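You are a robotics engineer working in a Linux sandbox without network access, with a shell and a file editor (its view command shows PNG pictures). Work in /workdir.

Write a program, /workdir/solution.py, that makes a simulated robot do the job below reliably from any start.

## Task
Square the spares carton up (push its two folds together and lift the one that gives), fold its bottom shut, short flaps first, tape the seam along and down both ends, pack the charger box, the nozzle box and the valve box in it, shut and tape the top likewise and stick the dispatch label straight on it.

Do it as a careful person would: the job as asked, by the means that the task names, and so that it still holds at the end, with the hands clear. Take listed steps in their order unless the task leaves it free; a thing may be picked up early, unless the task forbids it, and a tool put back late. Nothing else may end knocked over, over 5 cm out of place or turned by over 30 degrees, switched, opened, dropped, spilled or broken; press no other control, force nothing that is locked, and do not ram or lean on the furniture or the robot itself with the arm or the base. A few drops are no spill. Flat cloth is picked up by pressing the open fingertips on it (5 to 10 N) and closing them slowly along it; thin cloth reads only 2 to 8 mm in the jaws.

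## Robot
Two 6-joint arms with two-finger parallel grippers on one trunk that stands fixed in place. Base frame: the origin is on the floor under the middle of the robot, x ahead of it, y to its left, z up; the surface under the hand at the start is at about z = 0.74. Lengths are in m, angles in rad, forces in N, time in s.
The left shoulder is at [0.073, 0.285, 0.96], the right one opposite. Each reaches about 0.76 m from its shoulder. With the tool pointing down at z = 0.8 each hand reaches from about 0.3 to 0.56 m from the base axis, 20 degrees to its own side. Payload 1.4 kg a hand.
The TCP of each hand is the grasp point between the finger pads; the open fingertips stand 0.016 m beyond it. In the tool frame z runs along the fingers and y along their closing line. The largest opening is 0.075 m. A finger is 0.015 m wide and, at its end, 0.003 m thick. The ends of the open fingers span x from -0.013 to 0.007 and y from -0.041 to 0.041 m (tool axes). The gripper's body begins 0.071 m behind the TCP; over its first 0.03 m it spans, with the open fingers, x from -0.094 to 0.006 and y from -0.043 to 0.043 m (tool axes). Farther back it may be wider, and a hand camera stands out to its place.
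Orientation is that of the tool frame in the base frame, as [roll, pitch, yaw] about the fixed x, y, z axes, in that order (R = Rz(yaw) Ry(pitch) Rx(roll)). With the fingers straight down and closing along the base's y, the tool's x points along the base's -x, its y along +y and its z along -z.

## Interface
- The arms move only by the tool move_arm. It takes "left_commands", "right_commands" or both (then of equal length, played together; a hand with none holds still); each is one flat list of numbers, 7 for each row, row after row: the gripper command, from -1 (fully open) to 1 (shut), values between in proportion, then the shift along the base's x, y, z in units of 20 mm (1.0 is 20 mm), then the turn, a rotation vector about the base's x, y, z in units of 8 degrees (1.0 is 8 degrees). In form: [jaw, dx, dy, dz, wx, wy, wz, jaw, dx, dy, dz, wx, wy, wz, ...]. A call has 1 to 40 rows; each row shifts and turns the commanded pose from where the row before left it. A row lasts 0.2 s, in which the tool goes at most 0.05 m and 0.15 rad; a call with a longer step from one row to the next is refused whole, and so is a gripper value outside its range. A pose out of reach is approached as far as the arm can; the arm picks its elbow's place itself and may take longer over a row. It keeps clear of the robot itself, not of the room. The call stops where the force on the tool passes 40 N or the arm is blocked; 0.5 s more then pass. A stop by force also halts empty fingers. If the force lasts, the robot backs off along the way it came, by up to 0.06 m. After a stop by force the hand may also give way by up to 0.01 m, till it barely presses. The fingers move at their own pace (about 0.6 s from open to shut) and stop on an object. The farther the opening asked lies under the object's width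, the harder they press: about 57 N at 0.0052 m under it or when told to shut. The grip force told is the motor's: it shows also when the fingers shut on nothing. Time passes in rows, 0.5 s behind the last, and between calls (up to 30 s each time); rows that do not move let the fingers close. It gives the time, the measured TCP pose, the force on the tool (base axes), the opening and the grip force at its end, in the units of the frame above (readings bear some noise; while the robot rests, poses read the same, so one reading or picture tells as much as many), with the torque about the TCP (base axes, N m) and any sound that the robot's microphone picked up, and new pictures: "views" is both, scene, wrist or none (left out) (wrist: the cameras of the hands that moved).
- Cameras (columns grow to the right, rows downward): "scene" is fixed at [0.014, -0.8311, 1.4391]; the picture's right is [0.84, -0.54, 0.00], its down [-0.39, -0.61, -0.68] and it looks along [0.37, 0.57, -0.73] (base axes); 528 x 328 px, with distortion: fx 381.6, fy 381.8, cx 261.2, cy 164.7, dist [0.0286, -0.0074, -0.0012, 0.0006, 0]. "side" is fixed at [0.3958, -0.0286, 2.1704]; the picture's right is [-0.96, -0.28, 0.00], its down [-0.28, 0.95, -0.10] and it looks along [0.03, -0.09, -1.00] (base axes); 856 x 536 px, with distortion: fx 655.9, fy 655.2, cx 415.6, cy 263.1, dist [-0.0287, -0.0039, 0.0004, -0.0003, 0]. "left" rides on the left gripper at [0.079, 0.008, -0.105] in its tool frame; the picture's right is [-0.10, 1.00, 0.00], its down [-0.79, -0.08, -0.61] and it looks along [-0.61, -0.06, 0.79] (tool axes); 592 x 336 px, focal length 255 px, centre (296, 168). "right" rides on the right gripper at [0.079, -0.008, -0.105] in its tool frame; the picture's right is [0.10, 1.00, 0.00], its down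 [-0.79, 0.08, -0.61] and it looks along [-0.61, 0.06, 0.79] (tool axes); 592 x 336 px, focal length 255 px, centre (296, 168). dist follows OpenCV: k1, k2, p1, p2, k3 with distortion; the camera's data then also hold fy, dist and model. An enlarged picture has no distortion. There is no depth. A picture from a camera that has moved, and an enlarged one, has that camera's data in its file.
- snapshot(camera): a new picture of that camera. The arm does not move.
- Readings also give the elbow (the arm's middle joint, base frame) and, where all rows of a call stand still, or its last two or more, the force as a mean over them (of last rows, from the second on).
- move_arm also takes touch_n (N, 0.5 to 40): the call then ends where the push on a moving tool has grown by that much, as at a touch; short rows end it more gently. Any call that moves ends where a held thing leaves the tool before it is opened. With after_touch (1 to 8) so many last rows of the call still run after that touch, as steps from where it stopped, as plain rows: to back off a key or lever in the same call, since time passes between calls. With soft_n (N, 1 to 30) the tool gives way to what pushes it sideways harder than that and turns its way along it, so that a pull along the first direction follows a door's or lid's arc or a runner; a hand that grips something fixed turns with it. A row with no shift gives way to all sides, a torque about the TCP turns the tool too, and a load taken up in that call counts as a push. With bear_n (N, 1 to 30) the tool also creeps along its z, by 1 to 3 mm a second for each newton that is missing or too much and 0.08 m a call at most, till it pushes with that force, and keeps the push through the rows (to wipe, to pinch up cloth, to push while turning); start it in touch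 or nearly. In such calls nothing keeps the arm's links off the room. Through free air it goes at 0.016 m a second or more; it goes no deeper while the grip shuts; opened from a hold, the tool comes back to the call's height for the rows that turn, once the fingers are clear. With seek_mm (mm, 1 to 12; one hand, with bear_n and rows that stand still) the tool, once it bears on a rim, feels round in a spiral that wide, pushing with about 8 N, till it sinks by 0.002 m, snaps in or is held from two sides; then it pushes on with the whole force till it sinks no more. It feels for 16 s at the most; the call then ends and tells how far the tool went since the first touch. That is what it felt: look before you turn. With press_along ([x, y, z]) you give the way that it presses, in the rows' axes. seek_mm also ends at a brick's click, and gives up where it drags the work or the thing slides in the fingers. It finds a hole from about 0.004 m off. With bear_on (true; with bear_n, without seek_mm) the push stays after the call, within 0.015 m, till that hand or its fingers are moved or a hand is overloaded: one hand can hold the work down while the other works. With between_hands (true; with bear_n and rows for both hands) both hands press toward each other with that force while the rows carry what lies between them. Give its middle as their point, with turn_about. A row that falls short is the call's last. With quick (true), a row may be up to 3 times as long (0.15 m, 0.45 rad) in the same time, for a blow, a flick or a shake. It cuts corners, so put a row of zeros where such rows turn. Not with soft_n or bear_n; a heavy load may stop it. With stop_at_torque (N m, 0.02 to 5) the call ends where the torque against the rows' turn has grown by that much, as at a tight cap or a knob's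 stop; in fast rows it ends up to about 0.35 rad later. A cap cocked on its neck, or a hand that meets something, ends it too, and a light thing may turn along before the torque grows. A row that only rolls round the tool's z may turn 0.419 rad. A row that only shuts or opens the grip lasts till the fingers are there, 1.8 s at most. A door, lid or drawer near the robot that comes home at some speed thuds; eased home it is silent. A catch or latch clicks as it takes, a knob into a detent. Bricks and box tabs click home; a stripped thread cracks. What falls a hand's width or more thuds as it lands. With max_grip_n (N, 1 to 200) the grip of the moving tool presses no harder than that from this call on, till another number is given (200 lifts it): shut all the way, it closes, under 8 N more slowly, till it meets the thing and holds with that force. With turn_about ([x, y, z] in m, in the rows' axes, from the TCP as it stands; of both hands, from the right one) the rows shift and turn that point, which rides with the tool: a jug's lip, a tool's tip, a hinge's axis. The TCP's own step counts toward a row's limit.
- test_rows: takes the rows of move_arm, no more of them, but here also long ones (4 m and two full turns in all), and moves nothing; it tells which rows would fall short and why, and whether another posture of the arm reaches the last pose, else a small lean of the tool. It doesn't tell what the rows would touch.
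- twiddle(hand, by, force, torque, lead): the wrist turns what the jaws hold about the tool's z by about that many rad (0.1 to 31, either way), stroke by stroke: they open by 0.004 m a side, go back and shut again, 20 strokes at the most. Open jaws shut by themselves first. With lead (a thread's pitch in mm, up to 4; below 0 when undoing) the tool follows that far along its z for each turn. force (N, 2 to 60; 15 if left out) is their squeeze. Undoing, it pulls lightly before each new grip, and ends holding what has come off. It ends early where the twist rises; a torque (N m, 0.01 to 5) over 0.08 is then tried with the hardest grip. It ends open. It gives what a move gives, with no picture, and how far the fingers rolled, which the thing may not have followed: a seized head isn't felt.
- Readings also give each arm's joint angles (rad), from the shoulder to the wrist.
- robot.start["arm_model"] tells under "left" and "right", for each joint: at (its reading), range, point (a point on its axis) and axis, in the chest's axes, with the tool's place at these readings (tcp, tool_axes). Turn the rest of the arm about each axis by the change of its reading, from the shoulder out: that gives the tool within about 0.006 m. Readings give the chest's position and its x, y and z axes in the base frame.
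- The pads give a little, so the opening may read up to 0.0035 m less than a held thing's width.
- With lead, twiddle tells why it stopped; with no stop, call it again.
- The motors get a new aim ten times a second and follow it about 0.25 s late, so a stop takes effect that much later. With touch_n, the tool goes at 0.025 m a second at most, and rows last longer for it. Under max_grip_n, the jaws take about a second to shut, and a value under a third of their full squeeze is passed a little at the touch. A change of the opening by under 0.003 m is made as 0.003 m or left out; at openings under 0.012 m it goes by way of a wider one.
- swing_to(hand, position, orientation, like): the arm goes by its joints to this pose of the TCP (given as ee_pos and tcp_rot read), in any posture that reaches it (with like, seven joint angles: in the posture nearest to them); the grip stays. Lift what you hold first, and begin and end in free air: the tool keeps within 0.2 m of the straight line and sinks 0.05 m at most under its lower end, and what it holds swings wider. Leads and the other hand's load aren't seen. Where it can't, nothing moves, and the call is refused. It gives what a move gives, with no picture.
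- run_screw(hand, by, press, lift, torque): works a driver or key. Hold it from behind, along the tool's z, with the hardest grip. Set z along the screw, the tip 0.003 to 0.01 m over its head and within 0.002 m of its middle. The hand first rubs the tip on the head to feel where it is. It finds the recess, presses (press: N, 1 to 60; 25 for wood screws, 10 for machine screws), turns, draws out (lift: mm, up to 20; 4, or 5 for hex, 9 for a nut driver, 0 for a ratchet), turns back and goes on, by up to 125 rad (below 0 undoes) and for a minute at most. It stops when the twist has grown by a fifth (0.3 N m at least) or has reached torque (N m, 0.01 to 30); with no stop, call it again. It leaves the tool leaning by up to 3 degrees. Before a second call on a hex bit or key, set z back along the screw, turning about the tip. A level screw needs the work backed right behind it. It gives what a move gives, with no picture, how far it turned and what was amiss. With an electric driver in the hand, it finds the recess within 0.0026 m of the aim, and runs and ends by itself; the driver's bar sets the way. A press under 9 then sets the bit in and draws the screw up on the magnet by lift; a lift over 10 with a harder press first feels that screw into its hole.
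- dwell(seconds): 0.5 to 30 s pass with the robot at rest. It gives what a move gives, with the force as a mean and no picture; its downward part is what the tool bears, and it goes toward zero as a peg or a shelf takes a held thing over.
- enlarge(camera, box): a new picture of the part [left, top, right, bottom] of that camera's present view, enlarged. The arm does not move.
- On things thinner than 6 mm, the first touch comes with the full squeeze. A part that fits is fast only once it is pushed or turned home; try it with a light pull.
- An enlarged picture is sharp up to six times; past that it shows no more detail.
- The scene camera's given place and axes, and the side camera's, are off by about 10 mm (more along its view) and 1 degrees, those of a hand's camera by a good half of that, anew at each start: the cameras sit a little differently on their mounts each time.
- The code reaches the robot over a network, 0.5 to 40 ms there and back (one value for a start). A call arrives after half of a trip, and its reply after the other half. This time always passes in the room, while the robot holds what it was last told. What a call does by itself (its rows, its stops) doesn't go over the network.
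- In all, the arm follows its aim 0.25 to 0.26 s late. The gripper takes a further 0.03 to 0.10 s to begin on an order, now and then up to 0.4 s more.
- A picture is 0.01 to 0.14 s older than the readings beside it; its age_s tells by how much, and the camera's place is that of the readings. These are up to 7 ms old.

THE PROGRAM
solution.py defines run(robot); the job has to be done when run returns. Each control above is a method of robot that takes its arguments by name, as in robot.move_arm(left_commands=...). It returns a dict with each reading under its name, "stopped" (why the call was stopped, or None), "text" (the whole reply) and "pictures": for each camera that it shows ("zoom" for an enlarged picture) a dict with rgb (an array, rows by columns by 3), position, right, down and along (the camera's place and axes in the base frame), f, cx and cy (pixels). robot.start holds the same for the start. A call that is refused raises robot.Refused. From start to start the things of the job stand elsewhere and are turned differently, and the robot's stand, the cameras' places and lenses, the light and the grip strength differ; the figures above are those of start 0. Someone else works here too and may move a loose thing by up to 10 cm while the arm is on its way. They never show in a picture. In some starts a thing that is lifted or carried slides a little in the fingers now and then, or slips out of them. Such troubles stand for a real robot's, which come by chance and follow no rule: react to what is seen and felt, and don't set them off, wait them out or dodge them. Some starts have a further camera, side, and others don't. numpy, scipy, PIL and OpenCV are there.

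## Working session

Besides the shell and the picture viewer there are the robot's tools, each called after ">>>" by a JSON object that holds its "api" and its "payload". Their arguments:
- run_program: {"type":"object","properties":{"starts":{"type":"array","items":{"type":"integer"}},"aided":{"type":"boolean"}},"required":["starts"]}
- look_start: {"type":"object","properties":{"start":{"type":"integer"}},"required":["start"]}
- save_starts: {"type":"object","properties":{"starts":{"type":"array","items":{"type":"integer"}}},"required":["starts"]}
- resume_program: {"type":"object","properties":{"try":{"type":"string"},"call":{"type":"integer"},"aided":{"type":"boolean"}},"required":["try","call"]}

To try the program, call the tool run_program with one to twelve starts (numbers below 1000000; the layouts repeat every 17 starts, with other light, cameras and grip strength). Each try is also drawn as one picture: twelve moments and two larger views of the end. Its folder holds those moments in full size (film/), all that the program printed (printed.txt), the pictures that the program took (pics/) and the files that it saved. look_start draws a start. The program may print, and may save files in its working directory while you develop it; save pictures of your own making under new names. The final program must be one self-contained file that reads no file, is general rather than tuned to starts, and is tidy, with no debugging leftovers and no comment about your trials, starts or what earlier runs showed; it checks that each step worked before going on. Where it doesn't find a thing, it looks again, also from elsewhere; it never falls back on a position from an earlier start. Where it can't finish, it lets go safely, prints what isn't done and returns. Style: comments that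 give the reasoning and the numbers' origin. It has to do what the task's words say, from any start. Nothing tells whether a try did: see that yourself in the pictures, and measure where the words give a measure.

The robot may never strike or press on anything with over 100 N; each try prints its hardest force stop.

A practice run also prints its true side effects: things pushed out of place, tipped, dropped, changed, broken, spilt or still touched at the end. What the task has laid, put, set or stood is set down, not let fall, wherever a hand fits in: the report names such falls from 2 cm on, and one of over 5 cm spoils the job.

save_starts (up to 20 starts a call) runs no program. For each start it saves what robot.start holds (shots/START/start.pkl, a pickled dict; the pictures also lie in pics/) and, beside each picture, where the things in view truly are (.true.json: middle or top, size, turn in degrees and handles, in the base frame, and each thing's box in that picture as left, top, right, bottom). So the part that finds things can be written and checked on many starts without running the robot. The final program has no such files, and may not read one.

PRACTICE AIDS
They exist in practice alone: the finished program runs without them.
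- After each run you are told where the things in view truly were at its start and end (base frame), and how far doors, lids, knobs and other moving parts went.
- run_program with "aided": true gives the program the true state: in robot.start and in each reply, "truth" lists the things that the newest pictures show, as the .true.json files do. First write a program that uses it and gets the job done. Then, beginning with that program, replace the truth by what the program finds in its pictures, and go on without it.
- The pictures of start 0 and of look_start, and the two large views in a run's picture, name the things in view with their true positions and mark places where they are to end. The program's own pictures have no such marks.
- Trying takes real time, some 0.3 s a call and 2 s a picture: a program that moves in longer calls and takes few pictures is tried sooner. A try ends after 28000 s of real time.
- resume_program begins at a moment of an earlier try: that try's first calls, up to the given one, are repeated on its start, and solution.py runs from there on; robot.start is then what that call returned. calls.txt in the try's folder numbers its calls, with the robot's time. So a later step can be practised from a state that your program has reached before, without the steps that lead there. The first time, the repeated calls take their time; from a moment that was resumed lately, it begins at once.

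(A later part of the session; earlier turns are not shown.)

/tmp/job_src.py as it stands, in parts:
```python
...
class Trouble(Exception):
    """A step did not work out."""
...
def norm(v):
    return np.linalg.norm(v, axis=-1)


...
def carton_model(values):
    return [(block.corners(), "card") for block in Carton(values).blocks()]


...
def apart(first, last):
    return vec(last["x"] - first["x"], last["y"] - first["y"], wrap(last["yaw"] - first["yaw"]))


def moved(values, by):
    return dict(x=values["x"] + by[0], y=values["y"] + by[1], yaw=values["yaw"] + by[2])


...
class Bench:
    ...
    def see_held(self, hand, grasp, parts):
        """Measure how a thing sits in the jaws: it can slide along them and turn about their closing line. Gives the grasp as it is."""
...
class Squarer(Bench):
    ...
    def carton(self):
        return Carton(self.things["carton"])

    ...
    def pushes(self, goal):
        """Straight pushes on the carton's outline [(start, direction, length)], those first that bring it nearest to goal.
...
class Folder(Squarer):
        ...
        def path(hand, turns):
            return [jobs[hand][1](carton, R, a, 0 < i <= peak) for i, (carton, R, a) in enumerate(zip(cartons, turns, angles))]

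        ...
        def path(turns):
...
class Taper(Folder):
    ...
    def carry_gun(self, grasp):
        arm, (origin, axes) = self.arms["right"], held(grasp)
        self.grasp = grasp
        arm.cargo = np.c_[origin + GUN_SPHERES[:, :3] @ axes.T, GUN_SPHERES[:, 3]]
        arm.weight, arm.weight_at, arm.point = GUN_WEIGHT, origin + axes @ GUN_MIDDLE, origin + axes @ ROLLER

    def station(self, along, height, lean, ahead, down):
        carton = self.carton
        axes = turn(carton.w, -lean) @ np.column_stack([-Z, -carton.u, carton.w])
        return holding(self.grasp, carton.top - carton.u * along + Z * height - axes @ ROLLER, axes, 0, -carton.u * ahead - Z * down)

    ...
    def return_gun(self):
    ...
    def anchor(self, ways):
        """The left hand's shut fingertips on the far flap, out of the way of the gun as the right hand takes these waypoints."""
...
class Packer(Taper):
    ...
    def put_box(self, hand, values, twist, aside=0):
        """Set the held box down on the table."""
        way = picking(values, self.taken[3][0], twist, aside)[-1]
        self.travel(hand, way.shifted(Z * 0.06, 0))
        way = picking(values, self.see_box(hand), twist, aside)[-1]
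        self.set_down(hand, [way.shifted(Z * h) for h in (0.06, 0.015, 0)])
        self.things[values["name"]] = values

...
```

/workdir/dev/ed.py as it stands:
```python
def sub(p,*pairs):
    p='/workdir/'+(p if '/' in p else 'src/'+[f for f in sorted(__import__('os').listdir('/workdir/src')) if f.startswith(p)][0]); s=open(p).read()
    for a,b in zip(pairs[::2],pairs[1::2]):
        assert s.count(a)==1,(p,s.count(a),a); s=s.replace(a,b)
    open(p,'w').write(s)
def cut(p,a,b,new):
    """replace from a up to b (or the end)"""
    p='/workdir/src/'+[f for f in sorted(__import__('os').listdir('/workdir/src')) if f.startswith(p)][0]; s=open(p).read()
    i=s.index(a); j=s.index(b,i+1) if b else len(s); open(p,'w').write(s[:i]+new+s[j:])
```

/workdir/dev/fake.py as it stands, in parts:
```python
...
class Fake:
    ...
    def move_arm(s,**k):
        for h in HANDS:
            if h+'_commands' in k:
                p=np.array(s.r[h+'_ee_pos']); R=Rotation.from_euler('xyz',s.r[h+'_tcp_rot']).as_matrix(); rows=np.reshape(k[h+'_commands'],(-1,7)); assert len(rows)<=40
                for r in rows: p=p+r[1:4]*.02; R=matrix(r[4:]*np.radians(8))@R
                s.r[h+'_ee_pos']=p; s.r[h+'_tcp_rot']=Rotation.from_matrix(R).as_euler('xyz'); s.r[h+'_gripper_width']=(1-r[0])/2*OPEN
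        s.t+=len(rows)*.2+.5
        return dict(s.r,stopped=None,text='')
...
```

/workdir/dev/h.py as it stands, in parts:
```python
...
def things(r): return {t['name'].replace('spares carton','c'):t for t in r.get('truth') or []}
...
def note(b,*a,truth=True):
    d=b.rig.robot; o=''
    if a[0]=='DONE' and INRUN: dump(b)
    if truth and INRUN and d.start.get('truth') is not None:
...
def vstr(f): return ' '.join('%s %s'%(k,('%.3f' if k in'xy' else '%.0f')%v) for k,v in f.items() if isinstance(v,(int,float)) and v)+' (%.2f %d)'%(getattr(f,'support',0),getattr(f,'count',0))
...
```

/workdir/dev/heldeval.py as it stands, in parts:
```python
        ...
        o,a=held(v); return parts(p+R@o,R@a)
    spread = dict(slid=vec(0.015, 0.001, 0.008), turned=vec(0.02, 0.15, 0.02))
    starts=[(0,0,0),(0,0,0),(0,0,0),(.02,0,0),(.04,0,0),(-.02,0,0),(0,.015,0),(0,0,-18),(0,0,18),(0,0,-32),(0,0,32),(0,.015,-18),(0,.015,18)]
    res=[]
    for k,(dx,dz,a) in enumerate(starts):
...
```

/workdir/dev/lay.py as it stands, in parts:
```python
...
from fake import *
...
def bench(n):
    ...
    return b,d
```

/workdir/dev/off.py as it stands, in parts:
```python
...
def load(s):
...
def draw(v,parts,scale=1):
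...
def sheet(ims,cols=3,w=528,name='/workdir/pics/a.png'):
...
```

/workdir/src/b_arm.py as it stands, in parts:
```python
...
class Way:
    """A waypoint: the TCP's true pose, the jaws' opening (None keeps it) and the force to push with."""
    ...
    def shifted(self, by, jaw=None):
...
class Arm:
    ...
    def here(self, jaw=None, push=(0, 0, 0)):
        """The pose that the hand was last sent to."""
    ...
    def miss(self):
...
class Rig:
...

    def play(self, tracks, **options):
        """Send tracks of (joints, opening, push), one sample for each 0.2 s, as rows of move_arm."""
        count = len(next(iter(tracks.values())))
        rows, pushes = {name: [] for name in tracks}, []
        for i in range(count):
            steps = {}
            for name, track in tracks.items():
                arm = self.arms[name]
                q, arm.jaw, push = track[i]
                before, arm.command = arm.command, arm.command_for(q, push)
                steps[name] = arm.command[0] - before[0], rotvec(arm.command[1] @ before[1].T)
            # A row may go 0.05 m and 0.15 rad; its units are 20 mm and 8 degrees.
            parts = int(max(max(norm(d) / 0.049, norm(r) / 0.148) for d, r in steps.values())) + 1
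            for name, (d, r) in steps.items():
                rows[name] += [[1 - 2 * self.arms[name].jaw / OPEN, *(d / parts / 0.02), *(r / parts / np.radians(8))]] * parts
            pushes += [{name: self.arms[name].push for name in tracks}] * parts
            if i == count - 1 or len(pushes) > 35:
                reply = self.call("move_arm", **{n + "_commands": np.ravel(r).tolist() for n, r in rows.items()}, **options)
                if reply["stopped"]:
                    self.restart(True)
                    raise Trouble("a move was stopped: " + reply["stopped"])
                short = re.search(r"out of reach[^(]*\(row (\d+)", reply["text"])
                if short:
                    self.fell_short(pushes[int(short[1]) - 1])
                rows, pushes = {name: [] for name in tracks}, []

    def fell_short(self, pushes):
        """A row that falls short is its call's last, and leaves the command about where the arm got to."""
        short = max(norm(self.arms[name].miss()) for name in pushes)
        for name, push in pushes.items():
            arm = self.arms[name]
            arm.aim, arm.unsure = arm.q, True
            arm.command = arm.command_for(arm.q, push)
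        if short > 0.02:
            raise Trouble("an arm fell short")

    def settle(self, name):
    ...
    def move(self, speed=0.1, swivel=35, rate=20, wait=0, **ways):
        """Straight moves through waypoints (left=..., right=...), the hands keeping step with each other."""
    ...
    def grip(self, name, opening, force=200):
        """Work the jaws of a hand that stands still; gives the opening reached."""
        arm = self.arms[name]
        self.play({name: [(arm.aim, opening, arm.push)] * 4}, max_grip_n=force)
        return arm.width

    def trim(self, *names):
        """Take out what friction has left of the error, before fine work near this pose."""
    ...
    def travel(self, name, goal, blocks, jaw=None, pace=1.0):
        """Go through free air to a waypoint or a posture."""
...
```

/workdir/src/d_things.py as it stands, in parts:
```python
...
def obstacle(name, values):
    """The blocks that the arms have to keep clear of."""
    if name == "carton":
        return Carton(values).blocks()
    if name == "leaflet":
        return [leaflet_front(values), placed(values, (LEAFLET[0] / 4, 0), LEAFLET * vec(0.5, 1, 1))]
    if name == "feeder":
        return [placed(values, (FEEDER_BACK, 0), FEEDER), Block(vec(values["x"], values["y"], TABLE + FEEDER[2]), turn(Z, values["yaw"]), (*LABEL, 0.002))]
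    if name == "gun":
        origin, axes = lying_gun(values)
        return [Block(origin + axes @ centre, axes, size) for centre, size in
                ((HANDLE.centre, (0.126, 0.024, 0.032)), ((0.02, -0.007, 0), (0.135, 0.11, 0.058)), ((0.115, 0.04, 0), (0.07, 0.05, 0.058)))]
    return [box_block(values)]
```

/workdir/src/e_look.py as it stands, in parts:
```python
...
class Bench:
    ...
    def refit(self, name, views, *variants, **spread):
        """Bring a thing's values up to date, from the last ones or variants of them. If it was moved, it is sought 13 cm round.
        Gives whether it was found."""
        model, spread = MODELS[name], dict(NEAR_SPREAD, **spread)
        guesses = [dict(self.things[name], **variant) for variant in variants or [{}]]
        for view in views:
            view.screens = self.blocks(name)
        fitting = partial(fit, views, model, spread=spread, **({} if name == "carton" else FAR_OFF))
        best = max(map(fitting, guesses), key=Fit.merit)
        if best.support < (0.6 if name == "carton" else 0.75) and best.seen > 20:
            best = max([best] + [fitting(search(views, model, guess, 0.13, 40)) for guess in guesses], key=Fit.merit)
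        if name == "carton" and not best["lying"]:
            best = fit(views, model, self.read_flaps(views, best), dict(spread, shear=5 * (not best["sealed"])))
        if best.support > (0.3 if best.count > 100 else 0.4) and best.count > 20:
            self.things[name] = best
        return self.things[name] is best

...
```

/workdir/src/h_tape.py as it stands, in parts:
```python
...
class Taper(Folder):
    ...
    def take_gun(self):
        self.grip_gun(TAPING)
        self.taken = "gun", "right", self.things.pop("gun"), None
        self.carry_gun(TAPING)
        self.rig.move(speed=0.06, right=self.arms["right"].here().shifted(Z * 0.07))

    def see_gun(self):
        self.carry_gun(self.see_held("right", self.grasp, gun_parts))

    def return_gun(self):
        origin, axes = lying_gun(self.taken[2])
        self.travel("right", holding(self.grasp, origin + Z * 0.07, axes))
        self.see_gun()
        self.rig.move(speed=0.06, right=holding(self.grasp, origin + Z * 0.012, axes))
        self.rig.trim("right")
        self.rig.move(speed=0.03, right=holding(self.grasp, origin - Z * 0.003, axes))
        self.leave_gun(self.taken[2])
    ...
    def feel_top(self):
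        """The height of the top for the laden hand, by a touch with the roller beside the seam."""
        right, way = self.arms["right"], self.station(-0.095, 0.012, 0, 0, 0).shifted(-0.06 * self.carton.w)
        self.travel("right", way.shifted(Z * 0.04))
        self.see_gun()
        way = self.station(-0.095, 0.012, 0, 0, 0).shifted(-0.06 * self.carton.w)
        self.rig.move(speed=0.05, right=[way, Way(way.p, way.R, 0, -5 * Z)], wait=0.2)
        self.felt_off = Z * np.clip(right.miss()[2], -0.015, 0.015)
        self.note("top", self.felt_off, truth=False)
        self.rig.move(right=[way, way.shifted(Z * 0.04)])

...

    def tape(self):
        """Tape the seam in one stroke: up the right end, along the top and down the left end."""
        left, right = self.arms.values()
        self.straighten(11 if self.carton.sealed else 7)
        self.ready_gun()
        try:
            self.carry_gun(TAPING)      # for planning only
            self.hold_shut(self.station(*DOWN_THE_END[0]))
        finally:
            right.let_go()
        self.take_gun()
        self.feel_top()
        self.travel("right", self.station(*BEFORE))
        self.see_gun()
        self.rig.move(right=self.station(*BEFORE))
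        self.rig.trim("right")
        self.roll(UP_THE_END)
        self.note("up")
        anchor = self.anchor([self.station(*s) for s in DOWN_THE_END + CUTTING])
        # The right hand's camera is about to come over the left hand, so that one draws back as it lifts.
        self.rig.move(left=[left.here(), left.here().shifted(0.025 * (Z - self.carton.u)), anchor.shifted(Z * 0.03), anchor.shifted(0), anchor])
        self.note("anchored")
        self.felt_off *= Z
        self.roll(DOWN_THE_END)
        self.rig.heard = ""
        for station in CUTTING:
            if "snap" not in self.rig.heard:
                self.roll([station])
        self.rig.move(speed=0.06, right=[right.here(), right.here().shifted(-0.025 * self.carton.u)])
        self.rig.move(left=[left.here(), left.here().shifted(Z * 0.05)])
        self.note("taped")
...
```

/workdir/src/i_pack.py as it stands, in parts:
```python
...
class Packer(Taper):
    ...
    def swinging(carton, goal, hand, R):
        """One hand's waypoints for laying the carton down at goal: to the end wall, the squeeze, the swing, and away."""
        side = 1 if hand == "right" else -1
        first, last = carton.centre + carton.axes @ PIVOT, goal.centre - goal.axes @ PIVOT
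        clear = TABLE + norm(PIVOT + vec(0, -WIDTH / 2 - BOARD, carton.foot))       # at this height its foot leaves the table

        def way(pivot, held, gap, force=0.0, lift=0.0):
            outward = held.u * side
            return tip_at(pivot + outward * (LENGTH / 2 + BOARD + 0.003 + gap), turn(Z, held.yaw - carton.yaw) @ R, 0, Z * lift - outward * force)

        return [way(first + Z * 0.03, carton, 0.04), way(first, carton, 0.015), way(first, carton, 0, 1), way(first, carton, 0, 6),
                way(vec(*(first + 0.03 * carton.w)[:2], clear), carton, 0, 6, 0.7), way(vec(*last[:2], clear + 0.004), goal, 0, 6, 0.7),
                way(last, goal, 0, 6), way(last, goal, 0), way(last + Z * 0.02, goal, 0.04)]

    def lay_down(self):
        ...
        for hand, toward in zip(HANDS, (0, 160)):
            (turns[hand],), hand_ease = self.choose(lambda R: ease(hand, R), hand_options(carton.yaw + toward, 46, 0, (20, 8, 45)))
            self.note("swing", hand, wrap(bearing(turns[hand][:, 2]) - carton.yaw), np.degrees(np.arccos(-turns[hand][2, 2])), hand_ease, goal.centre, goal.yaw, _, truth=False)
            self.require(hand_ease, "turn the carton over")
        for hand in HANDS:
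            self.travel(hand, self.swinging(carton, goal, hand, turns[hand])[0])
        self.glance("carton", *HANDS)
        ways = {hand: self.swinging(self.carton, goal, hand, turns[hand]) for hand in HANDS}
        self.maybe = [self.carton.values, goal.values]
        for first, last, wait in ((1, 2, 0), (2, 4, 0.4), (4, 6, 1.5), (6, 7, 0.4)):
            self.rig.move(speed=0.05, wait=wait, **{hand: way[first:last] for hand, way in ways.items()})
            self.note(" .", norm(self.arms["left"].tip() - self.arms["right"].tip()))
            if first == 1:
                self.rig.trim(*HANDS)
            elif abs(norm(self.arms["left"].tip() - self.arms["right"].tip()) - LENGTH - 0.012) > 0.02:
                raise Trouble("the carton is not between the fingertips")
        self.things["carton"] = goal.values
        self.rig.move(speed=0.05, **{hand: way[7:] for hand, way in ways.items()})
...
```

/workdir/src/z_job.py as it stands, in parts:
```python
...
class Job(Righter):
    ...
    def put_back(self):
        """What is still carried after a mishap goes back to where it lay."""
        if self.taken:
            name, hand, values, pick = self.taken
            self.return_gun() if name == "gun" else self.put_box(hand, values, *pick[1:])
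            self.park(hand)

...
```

```bash
cd /workdir; for f in runs/09[67]_start*/log.txt; do grep -E "\] (anchor|anchored) |0.111  0.012 68.     0.     7.5|0.136 -0.057 64" $f | sed -E 's/\| sh [0-9]+ b [^ ]+ t [^ ]+//; s/r miss.*//; s/wall\([^)]*\)//; s/\[[0-9]+ [0-9]+s\]//' | awk '/anchor \(/{printf "\n%s %s %s %s |",$2,$3,$4,$5; next} {sub(/.*l miss/,""); sub(/felt.*/,""); printf " %s",$0}'; echo -n " $(echo $f | cut -d/ -f2)"; done; echo; python - <<'E'
import sys; sys.path.insert(0,'/workdir/dev')
from off import *
ims=[]
for fn in ('runs/097_start50/fit_765c.pkl','runs/097_start17/fit_612c.pkl'):
    name,old,f,views,T=pickle.load(open(fn,'rb'))
    g=fit(views,carton_model,old,NEAR_SPREAD); print(vstr(old),'|',vstr(g),g.seen,[v.camera for v in views])
    ims+=[draw(v,carton_model(old)) for v in views]
sheet(ims,3,480)
E
```

```text
(-0.098, 0.072) -33.0 0.928 | [-1  3 -4]  [-3  4 -6] 
(-0.098, 0.072) -33.0 1.0 | [ 0  5 -5]  [-2  6 -7]  096_start23
(-0.098, 0.072) -23.0 0.959 | [-1  5 -2]  [-1  5 -4] 
(-0.07, 0.062) -43.0 0.782 | [ 7  2 -2]  [ 7  2 -3] 
(-0.07, 0.062) -33.0 0.762 | [-3  8 -3]  [-4  9 -5]  096_start24
(-0.095, 0.062) -33.0 0.405 | [1 1 0]  [ 0  3 -2] 
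(-0.098, 0.072) -33.0 1.0 | [0 3 0] 
(-0.07, 0.062) -33.0 0.745 |
(-0.07, 0.062) -33.0 0.797 | 096_start36
(-0.098, 0.072) -33.0 1.0 | [ 2  3 -4]  [ 0  3 -6] 
(-0.098, 0.072) -33.0 1.0 | [ 3  4 -4]  [ 3  6 -6]  096_start38
(-0.098, 0.072) -33.0 0.896 | [ 4  3 -3]  [ 2  4 -5]  096_start42
(-0.095, 0.062) -33.0 0.518 | [ 2  3 -3]  [ 2  4 -4]  096_start50
(-0.098, 0.072) -33.0 1.0 | [ 4  6 -6]  [ 3  6 -7]  [ 0  6 -8] 
(-0.098, 0.072) -33.0 1.0 | [ 3  7 -5]  [ 3  7 -6]  [ 0  8 -7]  097_start17
(-0.098, 0.072) -33.0 0.953 | [4 1 0]  [4 1 0]  [-1  1 -1] 
(-0.098, 0.072) -33.0 1.0 | [3 4 1]  [2 3 0]  [-1  3  0]  097_start22
(-0.095, 0.062) -33.0 0.577 | [-3  4 -4]  [-3  4 -5]  [-6  5 -6] 
(-0.07, 0.062) -33.0 0.762 | [ 0  5 -4]  [ 0  5 -6]  [-2  6 -6]  097_start24
(-0.098, 0.072) -33.0 0.981 | [4 1 2]  [4 1 1]  [-1  0  0]  097_start28
(-0.098, 0.072) -33.0 0.308 | [ 0  1 -4]  [-1  1 -5]  [-3  1 -6] 
(-0.098, 0.072) -33.0 1.0 | [ 4  5 -4]  [ 3  5 -5]  [ 0  5 -6]  097_start30
(-0.095, 0.062) -33.0 0.333 | [0 2 0]  [ 0  2 -1]  [-4  3 -2] 
(-0.098, 0.072) -33.0 1.0 | [  6  15 -28] 
(-0.07, 0.062) -33.0 0.762 | [15  0  0]  [14 -1 -1]  [12  0 -1]  097_start36
(-0.095, 0.062) -33.0 0.746 | [ 1  3 -2]  [ 1  3 -3]  [-1  4 -4] 
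(-0.07, 0.062) -33.0 0.762 | [ 1  5 -3]  [ 1  6 -4]  [-3  6 -5]  097_start42
(-0.098, 0.072) -33.0 0.818 | [-1  3 -2]  [-3  4 -4]  [-8  4 -4] 
(-0.098, 0.072) -33.0 0.038 | [12  7 -3] 
(-0.07, 0.062) -33.0 0.797 | [-5  5 -3]  [-5  5 -5]  [-8  6 -5]  097_start50
left end 0 right end 0 near -1 far -1 x 0.424 y -0.216 yaw -65 shear 88 sealed 1 (0.48 104) | left end 0 right end 0 near -1 far -1 x 0.422 y -0.220 yaw -65 shear 88 sealed 1 (0.37 94) 251 ['right', 'scene', 'side']
left end 0 right end -1 near 0 far -1 x 0.391 y -0.273 yaw -62 shear 87 sealed 1 (0.44 191) | left end 0 right end -1 near 0 far -1 x 0.393 y -0.275 yaw -61 shear 87 sealed 1 (0.31 90) 290 ['right', 'scene', 'side']
```

View /workdir/pics/a.png

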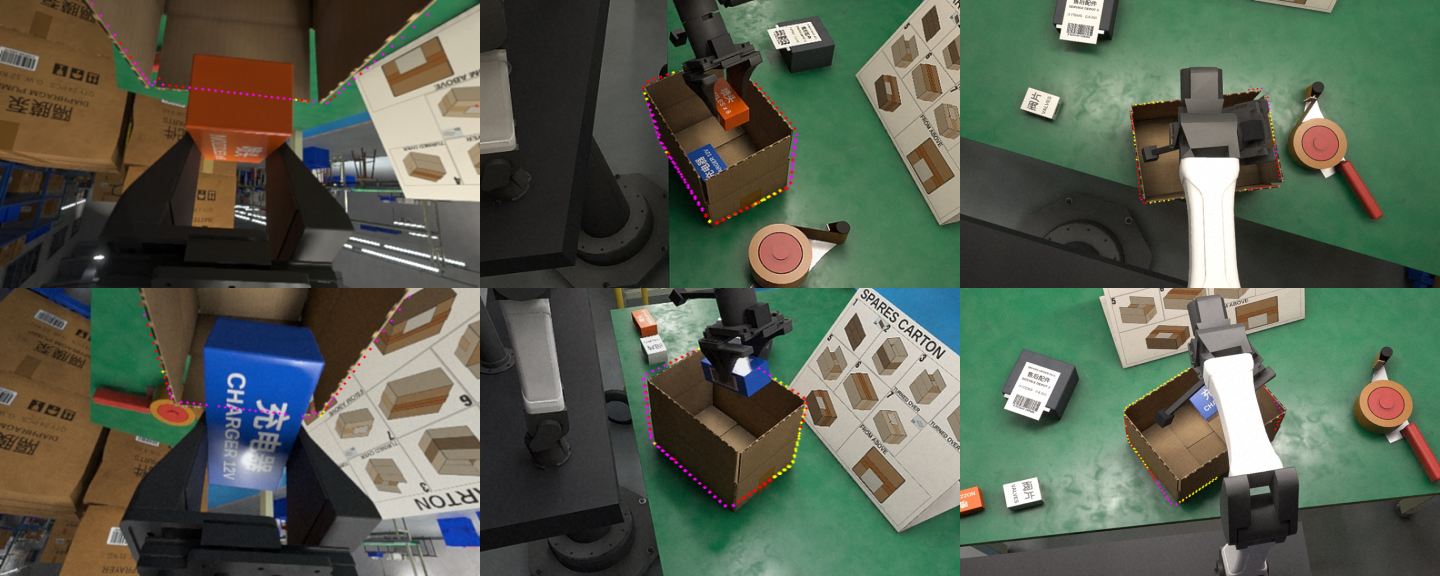

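```bash
cd /workdir; sed -n 36,58p src/b_arm.py; cat > /tmp/e.py <<'E'
import sys; sys.path.insert(0,'/workdir/dev')
from ed import *
sub('e_', '''        spread = dict(slid=vec(0.015, 0.001, 0.008), turned=vec(0.02, 0.15, 0.02))
        best = max((fit(views, model, dict(grasp, slid=grasp["slid"] + X * d), spread) for d in (0, 0.02, 0.04, -0.02)), key=Fit.merit)
''', '''        near = fit(views, model, grasp, dict(slid=vec(0.008, 0.001, 0.006), turned=vec(0.02, 0.05, 0.02)))
        slips = [dict(grasp, slid=grasp["slid"] + X * along, turned=grasp["turned"] + Y * angle)
                 for along, angle in ((0, 0), (0.02, 0), (0.04, 0), (-0.02, 0), (0, 0.3), (0, -0.3), (0, 0.55), (0, -0.55))]
        far = max((fit(views, model, slip, dict(slid=vec(0.015, 0.001, 0.008), turned=vec(0.02, 0.15, 0.02))) for slip in slips), key=Fit.merit)
        best = far if far.support > near.support + 0.17 else near       # a small box's outline also fits tolerably in wrong poses
''',
'''        if best.support > (0.3 if best.count > 100 else 0.4) and best.count > 20:
''', '''        # Shaded walls show few edges against the floor, so little support is enough where the thing is just as it was expected.
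        expected = best.count > 60 and norm(apart(self.things[name], best)[:2]) < 0.008
        if best.support > (0.25 if expected else 0.3 if best.count > 100 else 0.4) and best.count > 20:
''')
sub('b_', '''    def play(self, tracks, **options):
        """Send tracks of (joints, opening, push), one sample for each 0.2 s, as rows of move_arm."""''',
'''    def play(self, tracks, leeway=0.02, **options):
        """Send tracks of (joints, opening, push), one sample for each 0.2 s, as rows of move_arm. They may fall short by leeway."""''',
'''                if short:
                    self.fell_short(pushes[int(short[1]) - 1])
''', '''                if short and self.fell_short(pushes[int(short[1]) - 1]) > leeway:
                    raise Trouble("an arm fell short")
''',
'''and leaves the command about where the arm got to."""''', '''and leaves the command about where the arm got to. Gives how short it is."""''',
'''        if short > 0.02:
            raise Trouble("an arm fell short")
''', '''        return short
''',
'''* 4}, max_grip_n=force)''', '''* 4}, np.inf, max_grip_n=force)''')
sub('i_', '''carton.foot))       # at this height its foot leaves the table''', '''carton.foot)) + 0.012       # at this height its foot swings free of the table''',
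'''        self.maybe = [self.carton.values, goal.values]
        for first, last, wait''', '''        self.maybe = [self.carton.values, goal.values, dict(goal.values, **moved(goal.values, goal.w * 0.15), lying=False)]    # it may roll on
        for first, last, wait''')
sub('h_', '''        self.rig.move(speed=0.06, right=self.arms["right"].here().shifted(Z * 0.07))

    def see_gun(self):
        self.carry_gun(self.see_held("right", self.grasp, gun_parts))
''', '''        self.rig.move(speed=0.06, right=self.arms["right"].here().shifted(Z * 0.07))
        self.check_gun()

    def see_gun(self):
        self.carry_gun(self.see_held("right", self.grasp, gun_parts))

    def check_gun(self):
        """The wrist has 15 degrees to spare for a gun that has turned in the jaws; beyond that it has to be taken anew."""
        self.see_gun()
        if norm(self.grasp["turned"]) > np.radians(15) or norm(self.grasp["slid"]) > 0.025:
            raise Trouble("the gun has slipped in the jaws")
''',
'''        self.travel("right", way.shifted(Z * 0.04))
        self.see_gun()
''', '''        self.travel("right", way.shifted(Z * 0.04))
        self.check_gun()
''',
'''        self.travel("right", self.station(*BEFORE))
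        self.see_gun()
''', '''        self.travel("right", self.station(*BEFORE))
        self.check_gun()
''',
'''        anchor = self.anchor([self.station(*s) for s in DOWN_THE_END + CUTTING])
        # The right hand's camera is about to come over the left hand, so that one draws back as it lifts.
        self.rig.move(left=[left.here(), left.here().shifted(0.025 * (Z - self.carton.u)), anchor.shifted(Z * 0.03), anchor.shifted(0), anchor])
        self.note("anchored")
''', '''        self.step_aside(self.anchor([self.station(*s) for s in DOWN_THE_END + CUTTING]))
''',
'''    def tape(self):
''', '''    def step_aside(self, anchor):
        """Move the left hand from the seam to its anchor. The right hand's camera is about to come over it, so it draws back as it lifts.
        The anchor is only 20 mm from the top's edges, so the aim is mended if the fingertip lands or slides half as far off."""
        left, aim = self.arms["left"], anchor
        self.rig.move(left=[left.here(), left.here().shifted(0.025 * (Z - self.carton.u)), anchor.shifted(Z * 0.03)])
        for _ in range(3):
            self.rig.move(left=aim.shifted(Z * 0.012))
            self.rig.trim("left")
            self.rig.move(speed=0.05, wait=0.2, left=[aim.shifted(0), aim])
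            off = left.miss() + aim.p - anchor.p
            self.note("anchored", off)
            if norm(off[:2]) < 0.01 and off[2] > -0.015:
                break
            aim = Way(aim.p - off * vec(0.8, 0.8, 0), aim.R, 0, aim.push)

    def tape(self):
''')
sub('z_', '''            self.return_gun() if name == "gun" else self.put_box(hand, values, *pick[1:])
''', '''            if name == "gun":
                self.see_gun()
                self.return_gun()
            else:
                self.put_box(hand, values, *pick[1:])
''')
E
python /tmp/e.py; time python dev/full.py 1 3 2>&1 | tail -12
```

```text
class Way:
    """A waypoint: the TCP's true pose, the jaws' opening (None keeps it) and the force to push with."""

    def __init__(self, p, R, jaw=None, push=(0, 0, 0)):
        self.p, self.R, self.jaw, self.push = np.asarray(p, float), R, jaw, np.asarray(push, float)

    def shifted(self, by, jaw=None):
        return Way(self.p + by, self.R, self.jaw if jaw is None else jaw)

    def back(self, distance, jaw=None):
        return self.shifted(-self.R[:, 2] * distance, jaw)


def tip_at(point, R, jaw=None, push=(0, 0, 0)):
    return Way(point - R[:, 2] * TIP, R, jaw, push)


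def pointing(toward, tilt, roll=0):
    """Tool axes with the fingers tilted from straight down toward a bearing. At roll 0 the camera is on the low side."""
    return frame(heading(toward) * sin(tilt) - Z * cos(tilt), -heading(toward) * cos(tilt) - Z * sin(tilt)) @ turn(Z, roll)


    relay 0.395 0.04 -10 (180, 0) 1
    shifting -0.08 [0.423 0.    0.906] 1 1.0
== 3 [] sim 1093 cpu 61
    plan left 0/32 0/24 0.27
    bent right 3 J4 ['let_back', 'unpinch']
    bent right 6 J4 ['let_back', 'unpinch']
    shifting -0.11 [0.423 0.    0.906] 1 1.0
    box charger box right [0.03 8.   1.   4.   0.  ] (0, -12) -6.777
    relay 0.57 -0.065 -40 (180, 0) 0.645
    box valve box right [ 0.042 32.     1.     4.     0.   ] (180, -12) -6.909
    relay 0.395 0.005 -10 (0, 12) 1
    shifting -0.11 [0.423 0.    0.906] 1 1.0
real	1m57.154s
user	1m55.833s
sys	0m0.460s
```

```bash
cd /workdir; for f in runs/09[367]_start*/log.txt; do echo "-- $(echo $f | cut -d/ -f2)"; grep -E "\] \((15, 12|30, 12)\)|force on the tool|fold did not" $f | sed -E 's/ t [^ ]+ wall.*tilt [0-9]+//; s/ b [-0-9.,]+//; s/trouble: a move was stopped: //' | cut -c1-140 | head -7; done | head -90
```

```text
-- 093_start20
[82 163s] (15, 12) 0.404 | sh 2.0 | l miss[-3 -3  1] felt[ -3 -11  -9] r miss[-3 12 -3] felt[ 3 10  1]
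[84 166s] (30, 12) 0.394 | sh 28 | l miss[-2 -3  1] felt[ -3 -12  -9] r miss[ 2 12  5] felt[ 3  9 -3]
-- 093_start25
[127 292s] (15, 12) 0.407 | sh 2.0 | l miss[-6  2 -1] felt[  2 -12  -9] r miss[-2 14 -2] felt[-1 10  0]
[129 295s] (30, 12) 0.394 | sh 30 | l miss[-6  2 -1] felt[  2 -12  -9] r miss[-8 17  5] felt[ 0  9 -3]
-- 093_start29
[118 253s] (15, 12) 0.406 | sh 2.0 | l miss[-7 -5 -6] felt[ 1 -9 -6] r miss[-9  8 -3] felt[-1 11  0]
[120 255s] (30, 12) 0.394 | sh 30 | l miss[-6 -5 -6] felt[ 1 -9 -6] r miss[-10  11   3] felt[ 0 10 -3]
-- 093_start31
[91 186s] (15, 12) 0.407 | sh 2.0 | l miss[-3  3  0] felt[  2 -13 -11] r miss[-10  15  -2] felt[-1 10  0]
[93 188s] (30, 12) 0.395 | sh 29 | l miss[-3  3  0] felt[  2 -13 -11] r miss[-10  16   2] felt[ 0  9 -2]
-- 093_start32
[82 153s] (15, 12) 0.406 | sh 2.0 | l miss[-7 -1 -6] felt[  3 -11  -8] r miss[ 1 15 -5] felt[-4 10  2]
[84 156s] (30, 12) 0.395 | sh 28 | l miss[-7 -1 -6] felt[  3 -11  -8] r miss[ 0 17  5] felt[-3  9 -1]
-- 093_start33
[91 191s] (15, 12) 0.411 | sh 2.0 | l miss[-2 -4 -1] felt[  1 -11  -8] r miss[-3  4 -5] felt[-1 12  3]
[93 194s] (30, 12) 0.401 | sh 28 | l miss[-2 -4 -1] felt[  1 -11  -8] r miss[5 6 5] felt[-1 11 -1]
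-- 096_start23
[91 199s] (15, 12) 0.407 | sh 2.0 | l miss[-3  1 -1] felt[  1 -13 -10] r miss[-6 13 -1] felt[ 0 11 -1]
[93 202s] (30, 12) 0.393 | sh 30 | l miss[-3  1 -1] felt[  1 -13  -9] r miss[-10  17   6] felt[ 1 10 -4]
[201 443s] (15, 12) 0.402 | sh 18 | l miss[-4  1 -1] felt[  2 -13 -10] r miss[-3 19  2] felt[-1  9 -2]
[203 446s] (30, 12) 0.388 | sh 35 | l miss[-4  1 -1] felt[  1 -13 -10] r miss[-3 23  7] felt[ 0  9 -4]
[255 577s] (15, 12) 0.401 | sh 15 | l miss[-6  3  0] felt[  1 -15 -13] r miss[-14  23  -1] felt[ 4  9 -2]
[257 579s] (30, 12) 0.392 | sh 30 | l miss[-6  2  0] felt[  1 -15 -13] r miss[-12  20   1] felt[ 4  9 -4]
-- 096_start24
[131 311s] (15, 12) 0.407 | sh 2.0 | l miss[-1  1  0] felt[  2 -12 -10] r miss[-7 12 -3] felt[-1 11  0]
[133 313s] (30, 12) 0.396 | sh 29 | l miss[-1  1  0] felt[  2 -12 -10] r miss[-9 13  3] felt[ 0 10 -3]
[548 889s] stopped in row 1 (right hand): the force on the tool passed its limit at 40 N (the readings are from after the stop); the command
-- 096_start36
[81 156s] (15, 12) 0.409 | sh 2.0 | l miss[-1  1  4] felt[  3 -16 -15] r miss[-9 11 -5] felt[ 0 11  1]
[82 158s] stopped in row 5 (left hand): the force on the tool passed its limit at 41 N (the readings are from after the stop); the commanded
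[124 238s] (15, 12) 0.408 | sh 2.0 | l miss[1 1 4] felt[  2 -15 -14] r miss[-9 12 -5] felt[ 1 10  1]
[125 240s] stopped in row 4 (left hand): the force on the tool passed its limit at 43 N (the readings are from after the stop); the commande
[167 319s] (15, 12) 0.408 | sh 2.0 | l miss[0 2 4] felt[  1 -15 -13] r miss[-8 12 -4] felt[ 1 10  1]
[168 321s] stopped in row 5 (left hand): the force on the tool passed its limit at 40 N (the readings are from after the stop); the commande
[171 325s] stopped in row 4 (left hand): the force on the tool passed its limit at 40 N (the readings are from after the stop); the commande
-- 096_start38
[92 182s] (15, 12) 0.405 | sh 2.0 | l miss[-3  1 -2] felt[  0 -12 -10] r miss[-7 15 -4] felt[ 0 10  1]
[94 185s] (30, 12) 0.393 | sh 28 | l miss[-3  0 -2] felt[  0 -12  -9] r miss[-7 15  0] felt[ 1 10 -1]
-- 096_start42
[126 284s] (15, 12) 0.41 | sh 2.0 | l miss[-1  0  0] felt[  1 -12 -10] r miss[-2  9 -3] felt[-1 11  0]
[128 286s] (30, 12) 0.397 | sh 30 | l miss[-1  0  0] felt[  1 -12  -9] r miss[-5 13  5] felt[-1 10 -3]
-- 096_start50
[92 186s] (15, 12) 0.409 | sh 2.0 | l miss[-2 -1 -1] felt[  1 -12  -9] r miss[-6  9 -8] felt[-3 11  4]
[94 189s] (30, 12) 0.399 | sh 26 | l miss[-2 -1 -1] felt[  1 -12  -9] r miss[-1  9  2] felt[-1 11  0]
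-- 097_start17
[92 208s] (15, 12) 0.408 | sh 2.0 | l miss[-3 -2 -4] felt[  1 -11  -8] r miss[-5  9 -1] felt[ 0 11 -1]
[94 210s] (30, 12) 0.397 | sh 29 | l miss[-3 -2 -4] felt[  1 -11  -8] r miss[-8 10  3] felt[ 0 11 -3]
-- 097_start22
[81 159s] (15, 12) 0.41 | sh 2.0 | l miss[1 3 3] felt[  5 -14 -13] r miss[-7 10 -6] felt[-3 10  1]
[83 162s] (30, 12) 0.398 | sh 28 | l miss[1 3 3] felt[  5 -14 -13] r miss[-11  10   2] felt[-2 10 -2]
-- 097_start24
[131 314s] (15, 12) 0.407 | sh 2.0 | l miss[-1 -2  0] felt[  2 -12  -9] r miss[-6  9 -3] felt[-1 11  0]
[133 317s] (30, 12) 0.406 | sh 2.0 | l miss[-1 -2  0] felt[  2 -12  -9] r miss[-4  0  4] felt[-1 12 -2]
[135 318s] (15, 12) 0.408 | sh 2.0 | l miss[-1 -2  0] felt[  2 -12  -9] r miss[-1  9 -1] felt[-2 11  0]
[137 322s] (30, 12) 0.396 | sh 29 | l miss[-1 -2  0] felt[  2 -12  -9] r miss[-6 10  2] felt[-1 10 -2]
-- 097_start28
[82 161s] (15, 12) 0.408 | sh 2.0 | l miss[1 0 4] felt[ -1 -12 -10] r miss[-5 12 -2] felt[ 1 10  1]
[84 164s] (30, 12) 0.396 | sh 28 | l miss[1 0 4] felt[ -1 -12 -10] r miss[-7 13  2] felt[ 2 10 -2]
-- 097_start30
[81 157s] (15, 12) 0.407 | sh 2.0 | l miss[ 2 -5 -2] felt[  2 -10  -6] r miss[-7  6 -2] felt[-2 11  0]
[83 159s] (30, 12) 0.394 | sh 29 | l miss[ 2 -5 -2] felt[  2 -10  -6] r miss[-11   8   4] felt[-1 11 -3]
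-- 097_start36
[81 161s] (15, 12) 0.409 | sh 2.0 | l miss[-1  2  4] felt[  3 -17 -16] r miss[-8 12 -4] felt[ 0 11  1]
[83 164s] (30, 12) 0.407 | sh 2.0 | l miss[-1  2  4] felt[  3 -17 -16] r miss[-1  3  2] felt[ 0 11 -2]
[85 165s] (15, 12) 0.409 | sh 2.0 | l miss[-1  2  4] felt[  3 -17 -16] r miss[-5 12 -3] felt[ 0 10  0]
[87 169s] (30, 12) 0.406 | sh 2.0 | l miss[-1  2  4] felt[  3 -17 -16] r miss[-1  4  4] felt[ 0 11 -3]
[89 170s] (15, 12) 0.409 | sh 2.0 | l miss[-1  2  4] felt[  3 -17 -16] r miss[-4 11 -3] felt[ 0 10  0]
[90 172s] stopped in row 6 (left hand): the force on the tool passed its limit at 43 N (the readings are from after the stop); the commanded
[132 254s] (15, 12) 0.409 | sh 2.0 | l miss[-5  4  4] felt[  3 -18 -15] r miss[-11  14  -3] felt[ 0 10  0]
-- 097_start42
[126 295s] (15, 12) 0.41 | sh 2.0 | l miss[-1  1  0] felt[  2 -13 -10] r miss[-2 10 -3] felt[-1 11  0]
[128 298s] (30, 12) 0.397 | sh 29 | l miss[-1  1  0] felt[  2 -13 -10] r miss[-6 12  3] felt[-1 10 -2]
-- 097_start50
[92 193s] (15, 12) 0.409 | sh 2.0 | l miss[-1 -1 -1] felt[  1 -12  -9] r miss[-7  8 -8] felt[-2 11  3]
[94 195s] (30, 12) 0.399 | sh 26 | l miss[-1 -1 -1] felt[  1 -12  -9] r miss[-3  8  2] felt[ 1 11 -2]
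```

```bash
cd /workdir; ls; wc -l src/*.py; cat solution.py | head -40; ls runs | tail -12
```

```text
dev
final.py
pics
runs
shots
solution.py
src
start0
   118 src/a_base.py
   445 src/b_arm.py
   270 src/c_vision.py
   191 src/d_things.py
   410 src/e_look.py
   300 src/f_square.py
   297 src/g_flaps.py
   293 src/h_tape.py
   241 src/i_pack.py
   216 src/j_label.py
    98 src/k_falls.py
   125 src/z_job.py
  3004 total
import sys; sys.path.insert(0,'/workdir/dev')
from h import *
def run(robot): whole(robot,None,10)
096_start36
096_start38
096_start42
096_start50
097_start17
097_start22
097_start24
097_start28
097_start30
097_start36
097_start42
097_start50
```

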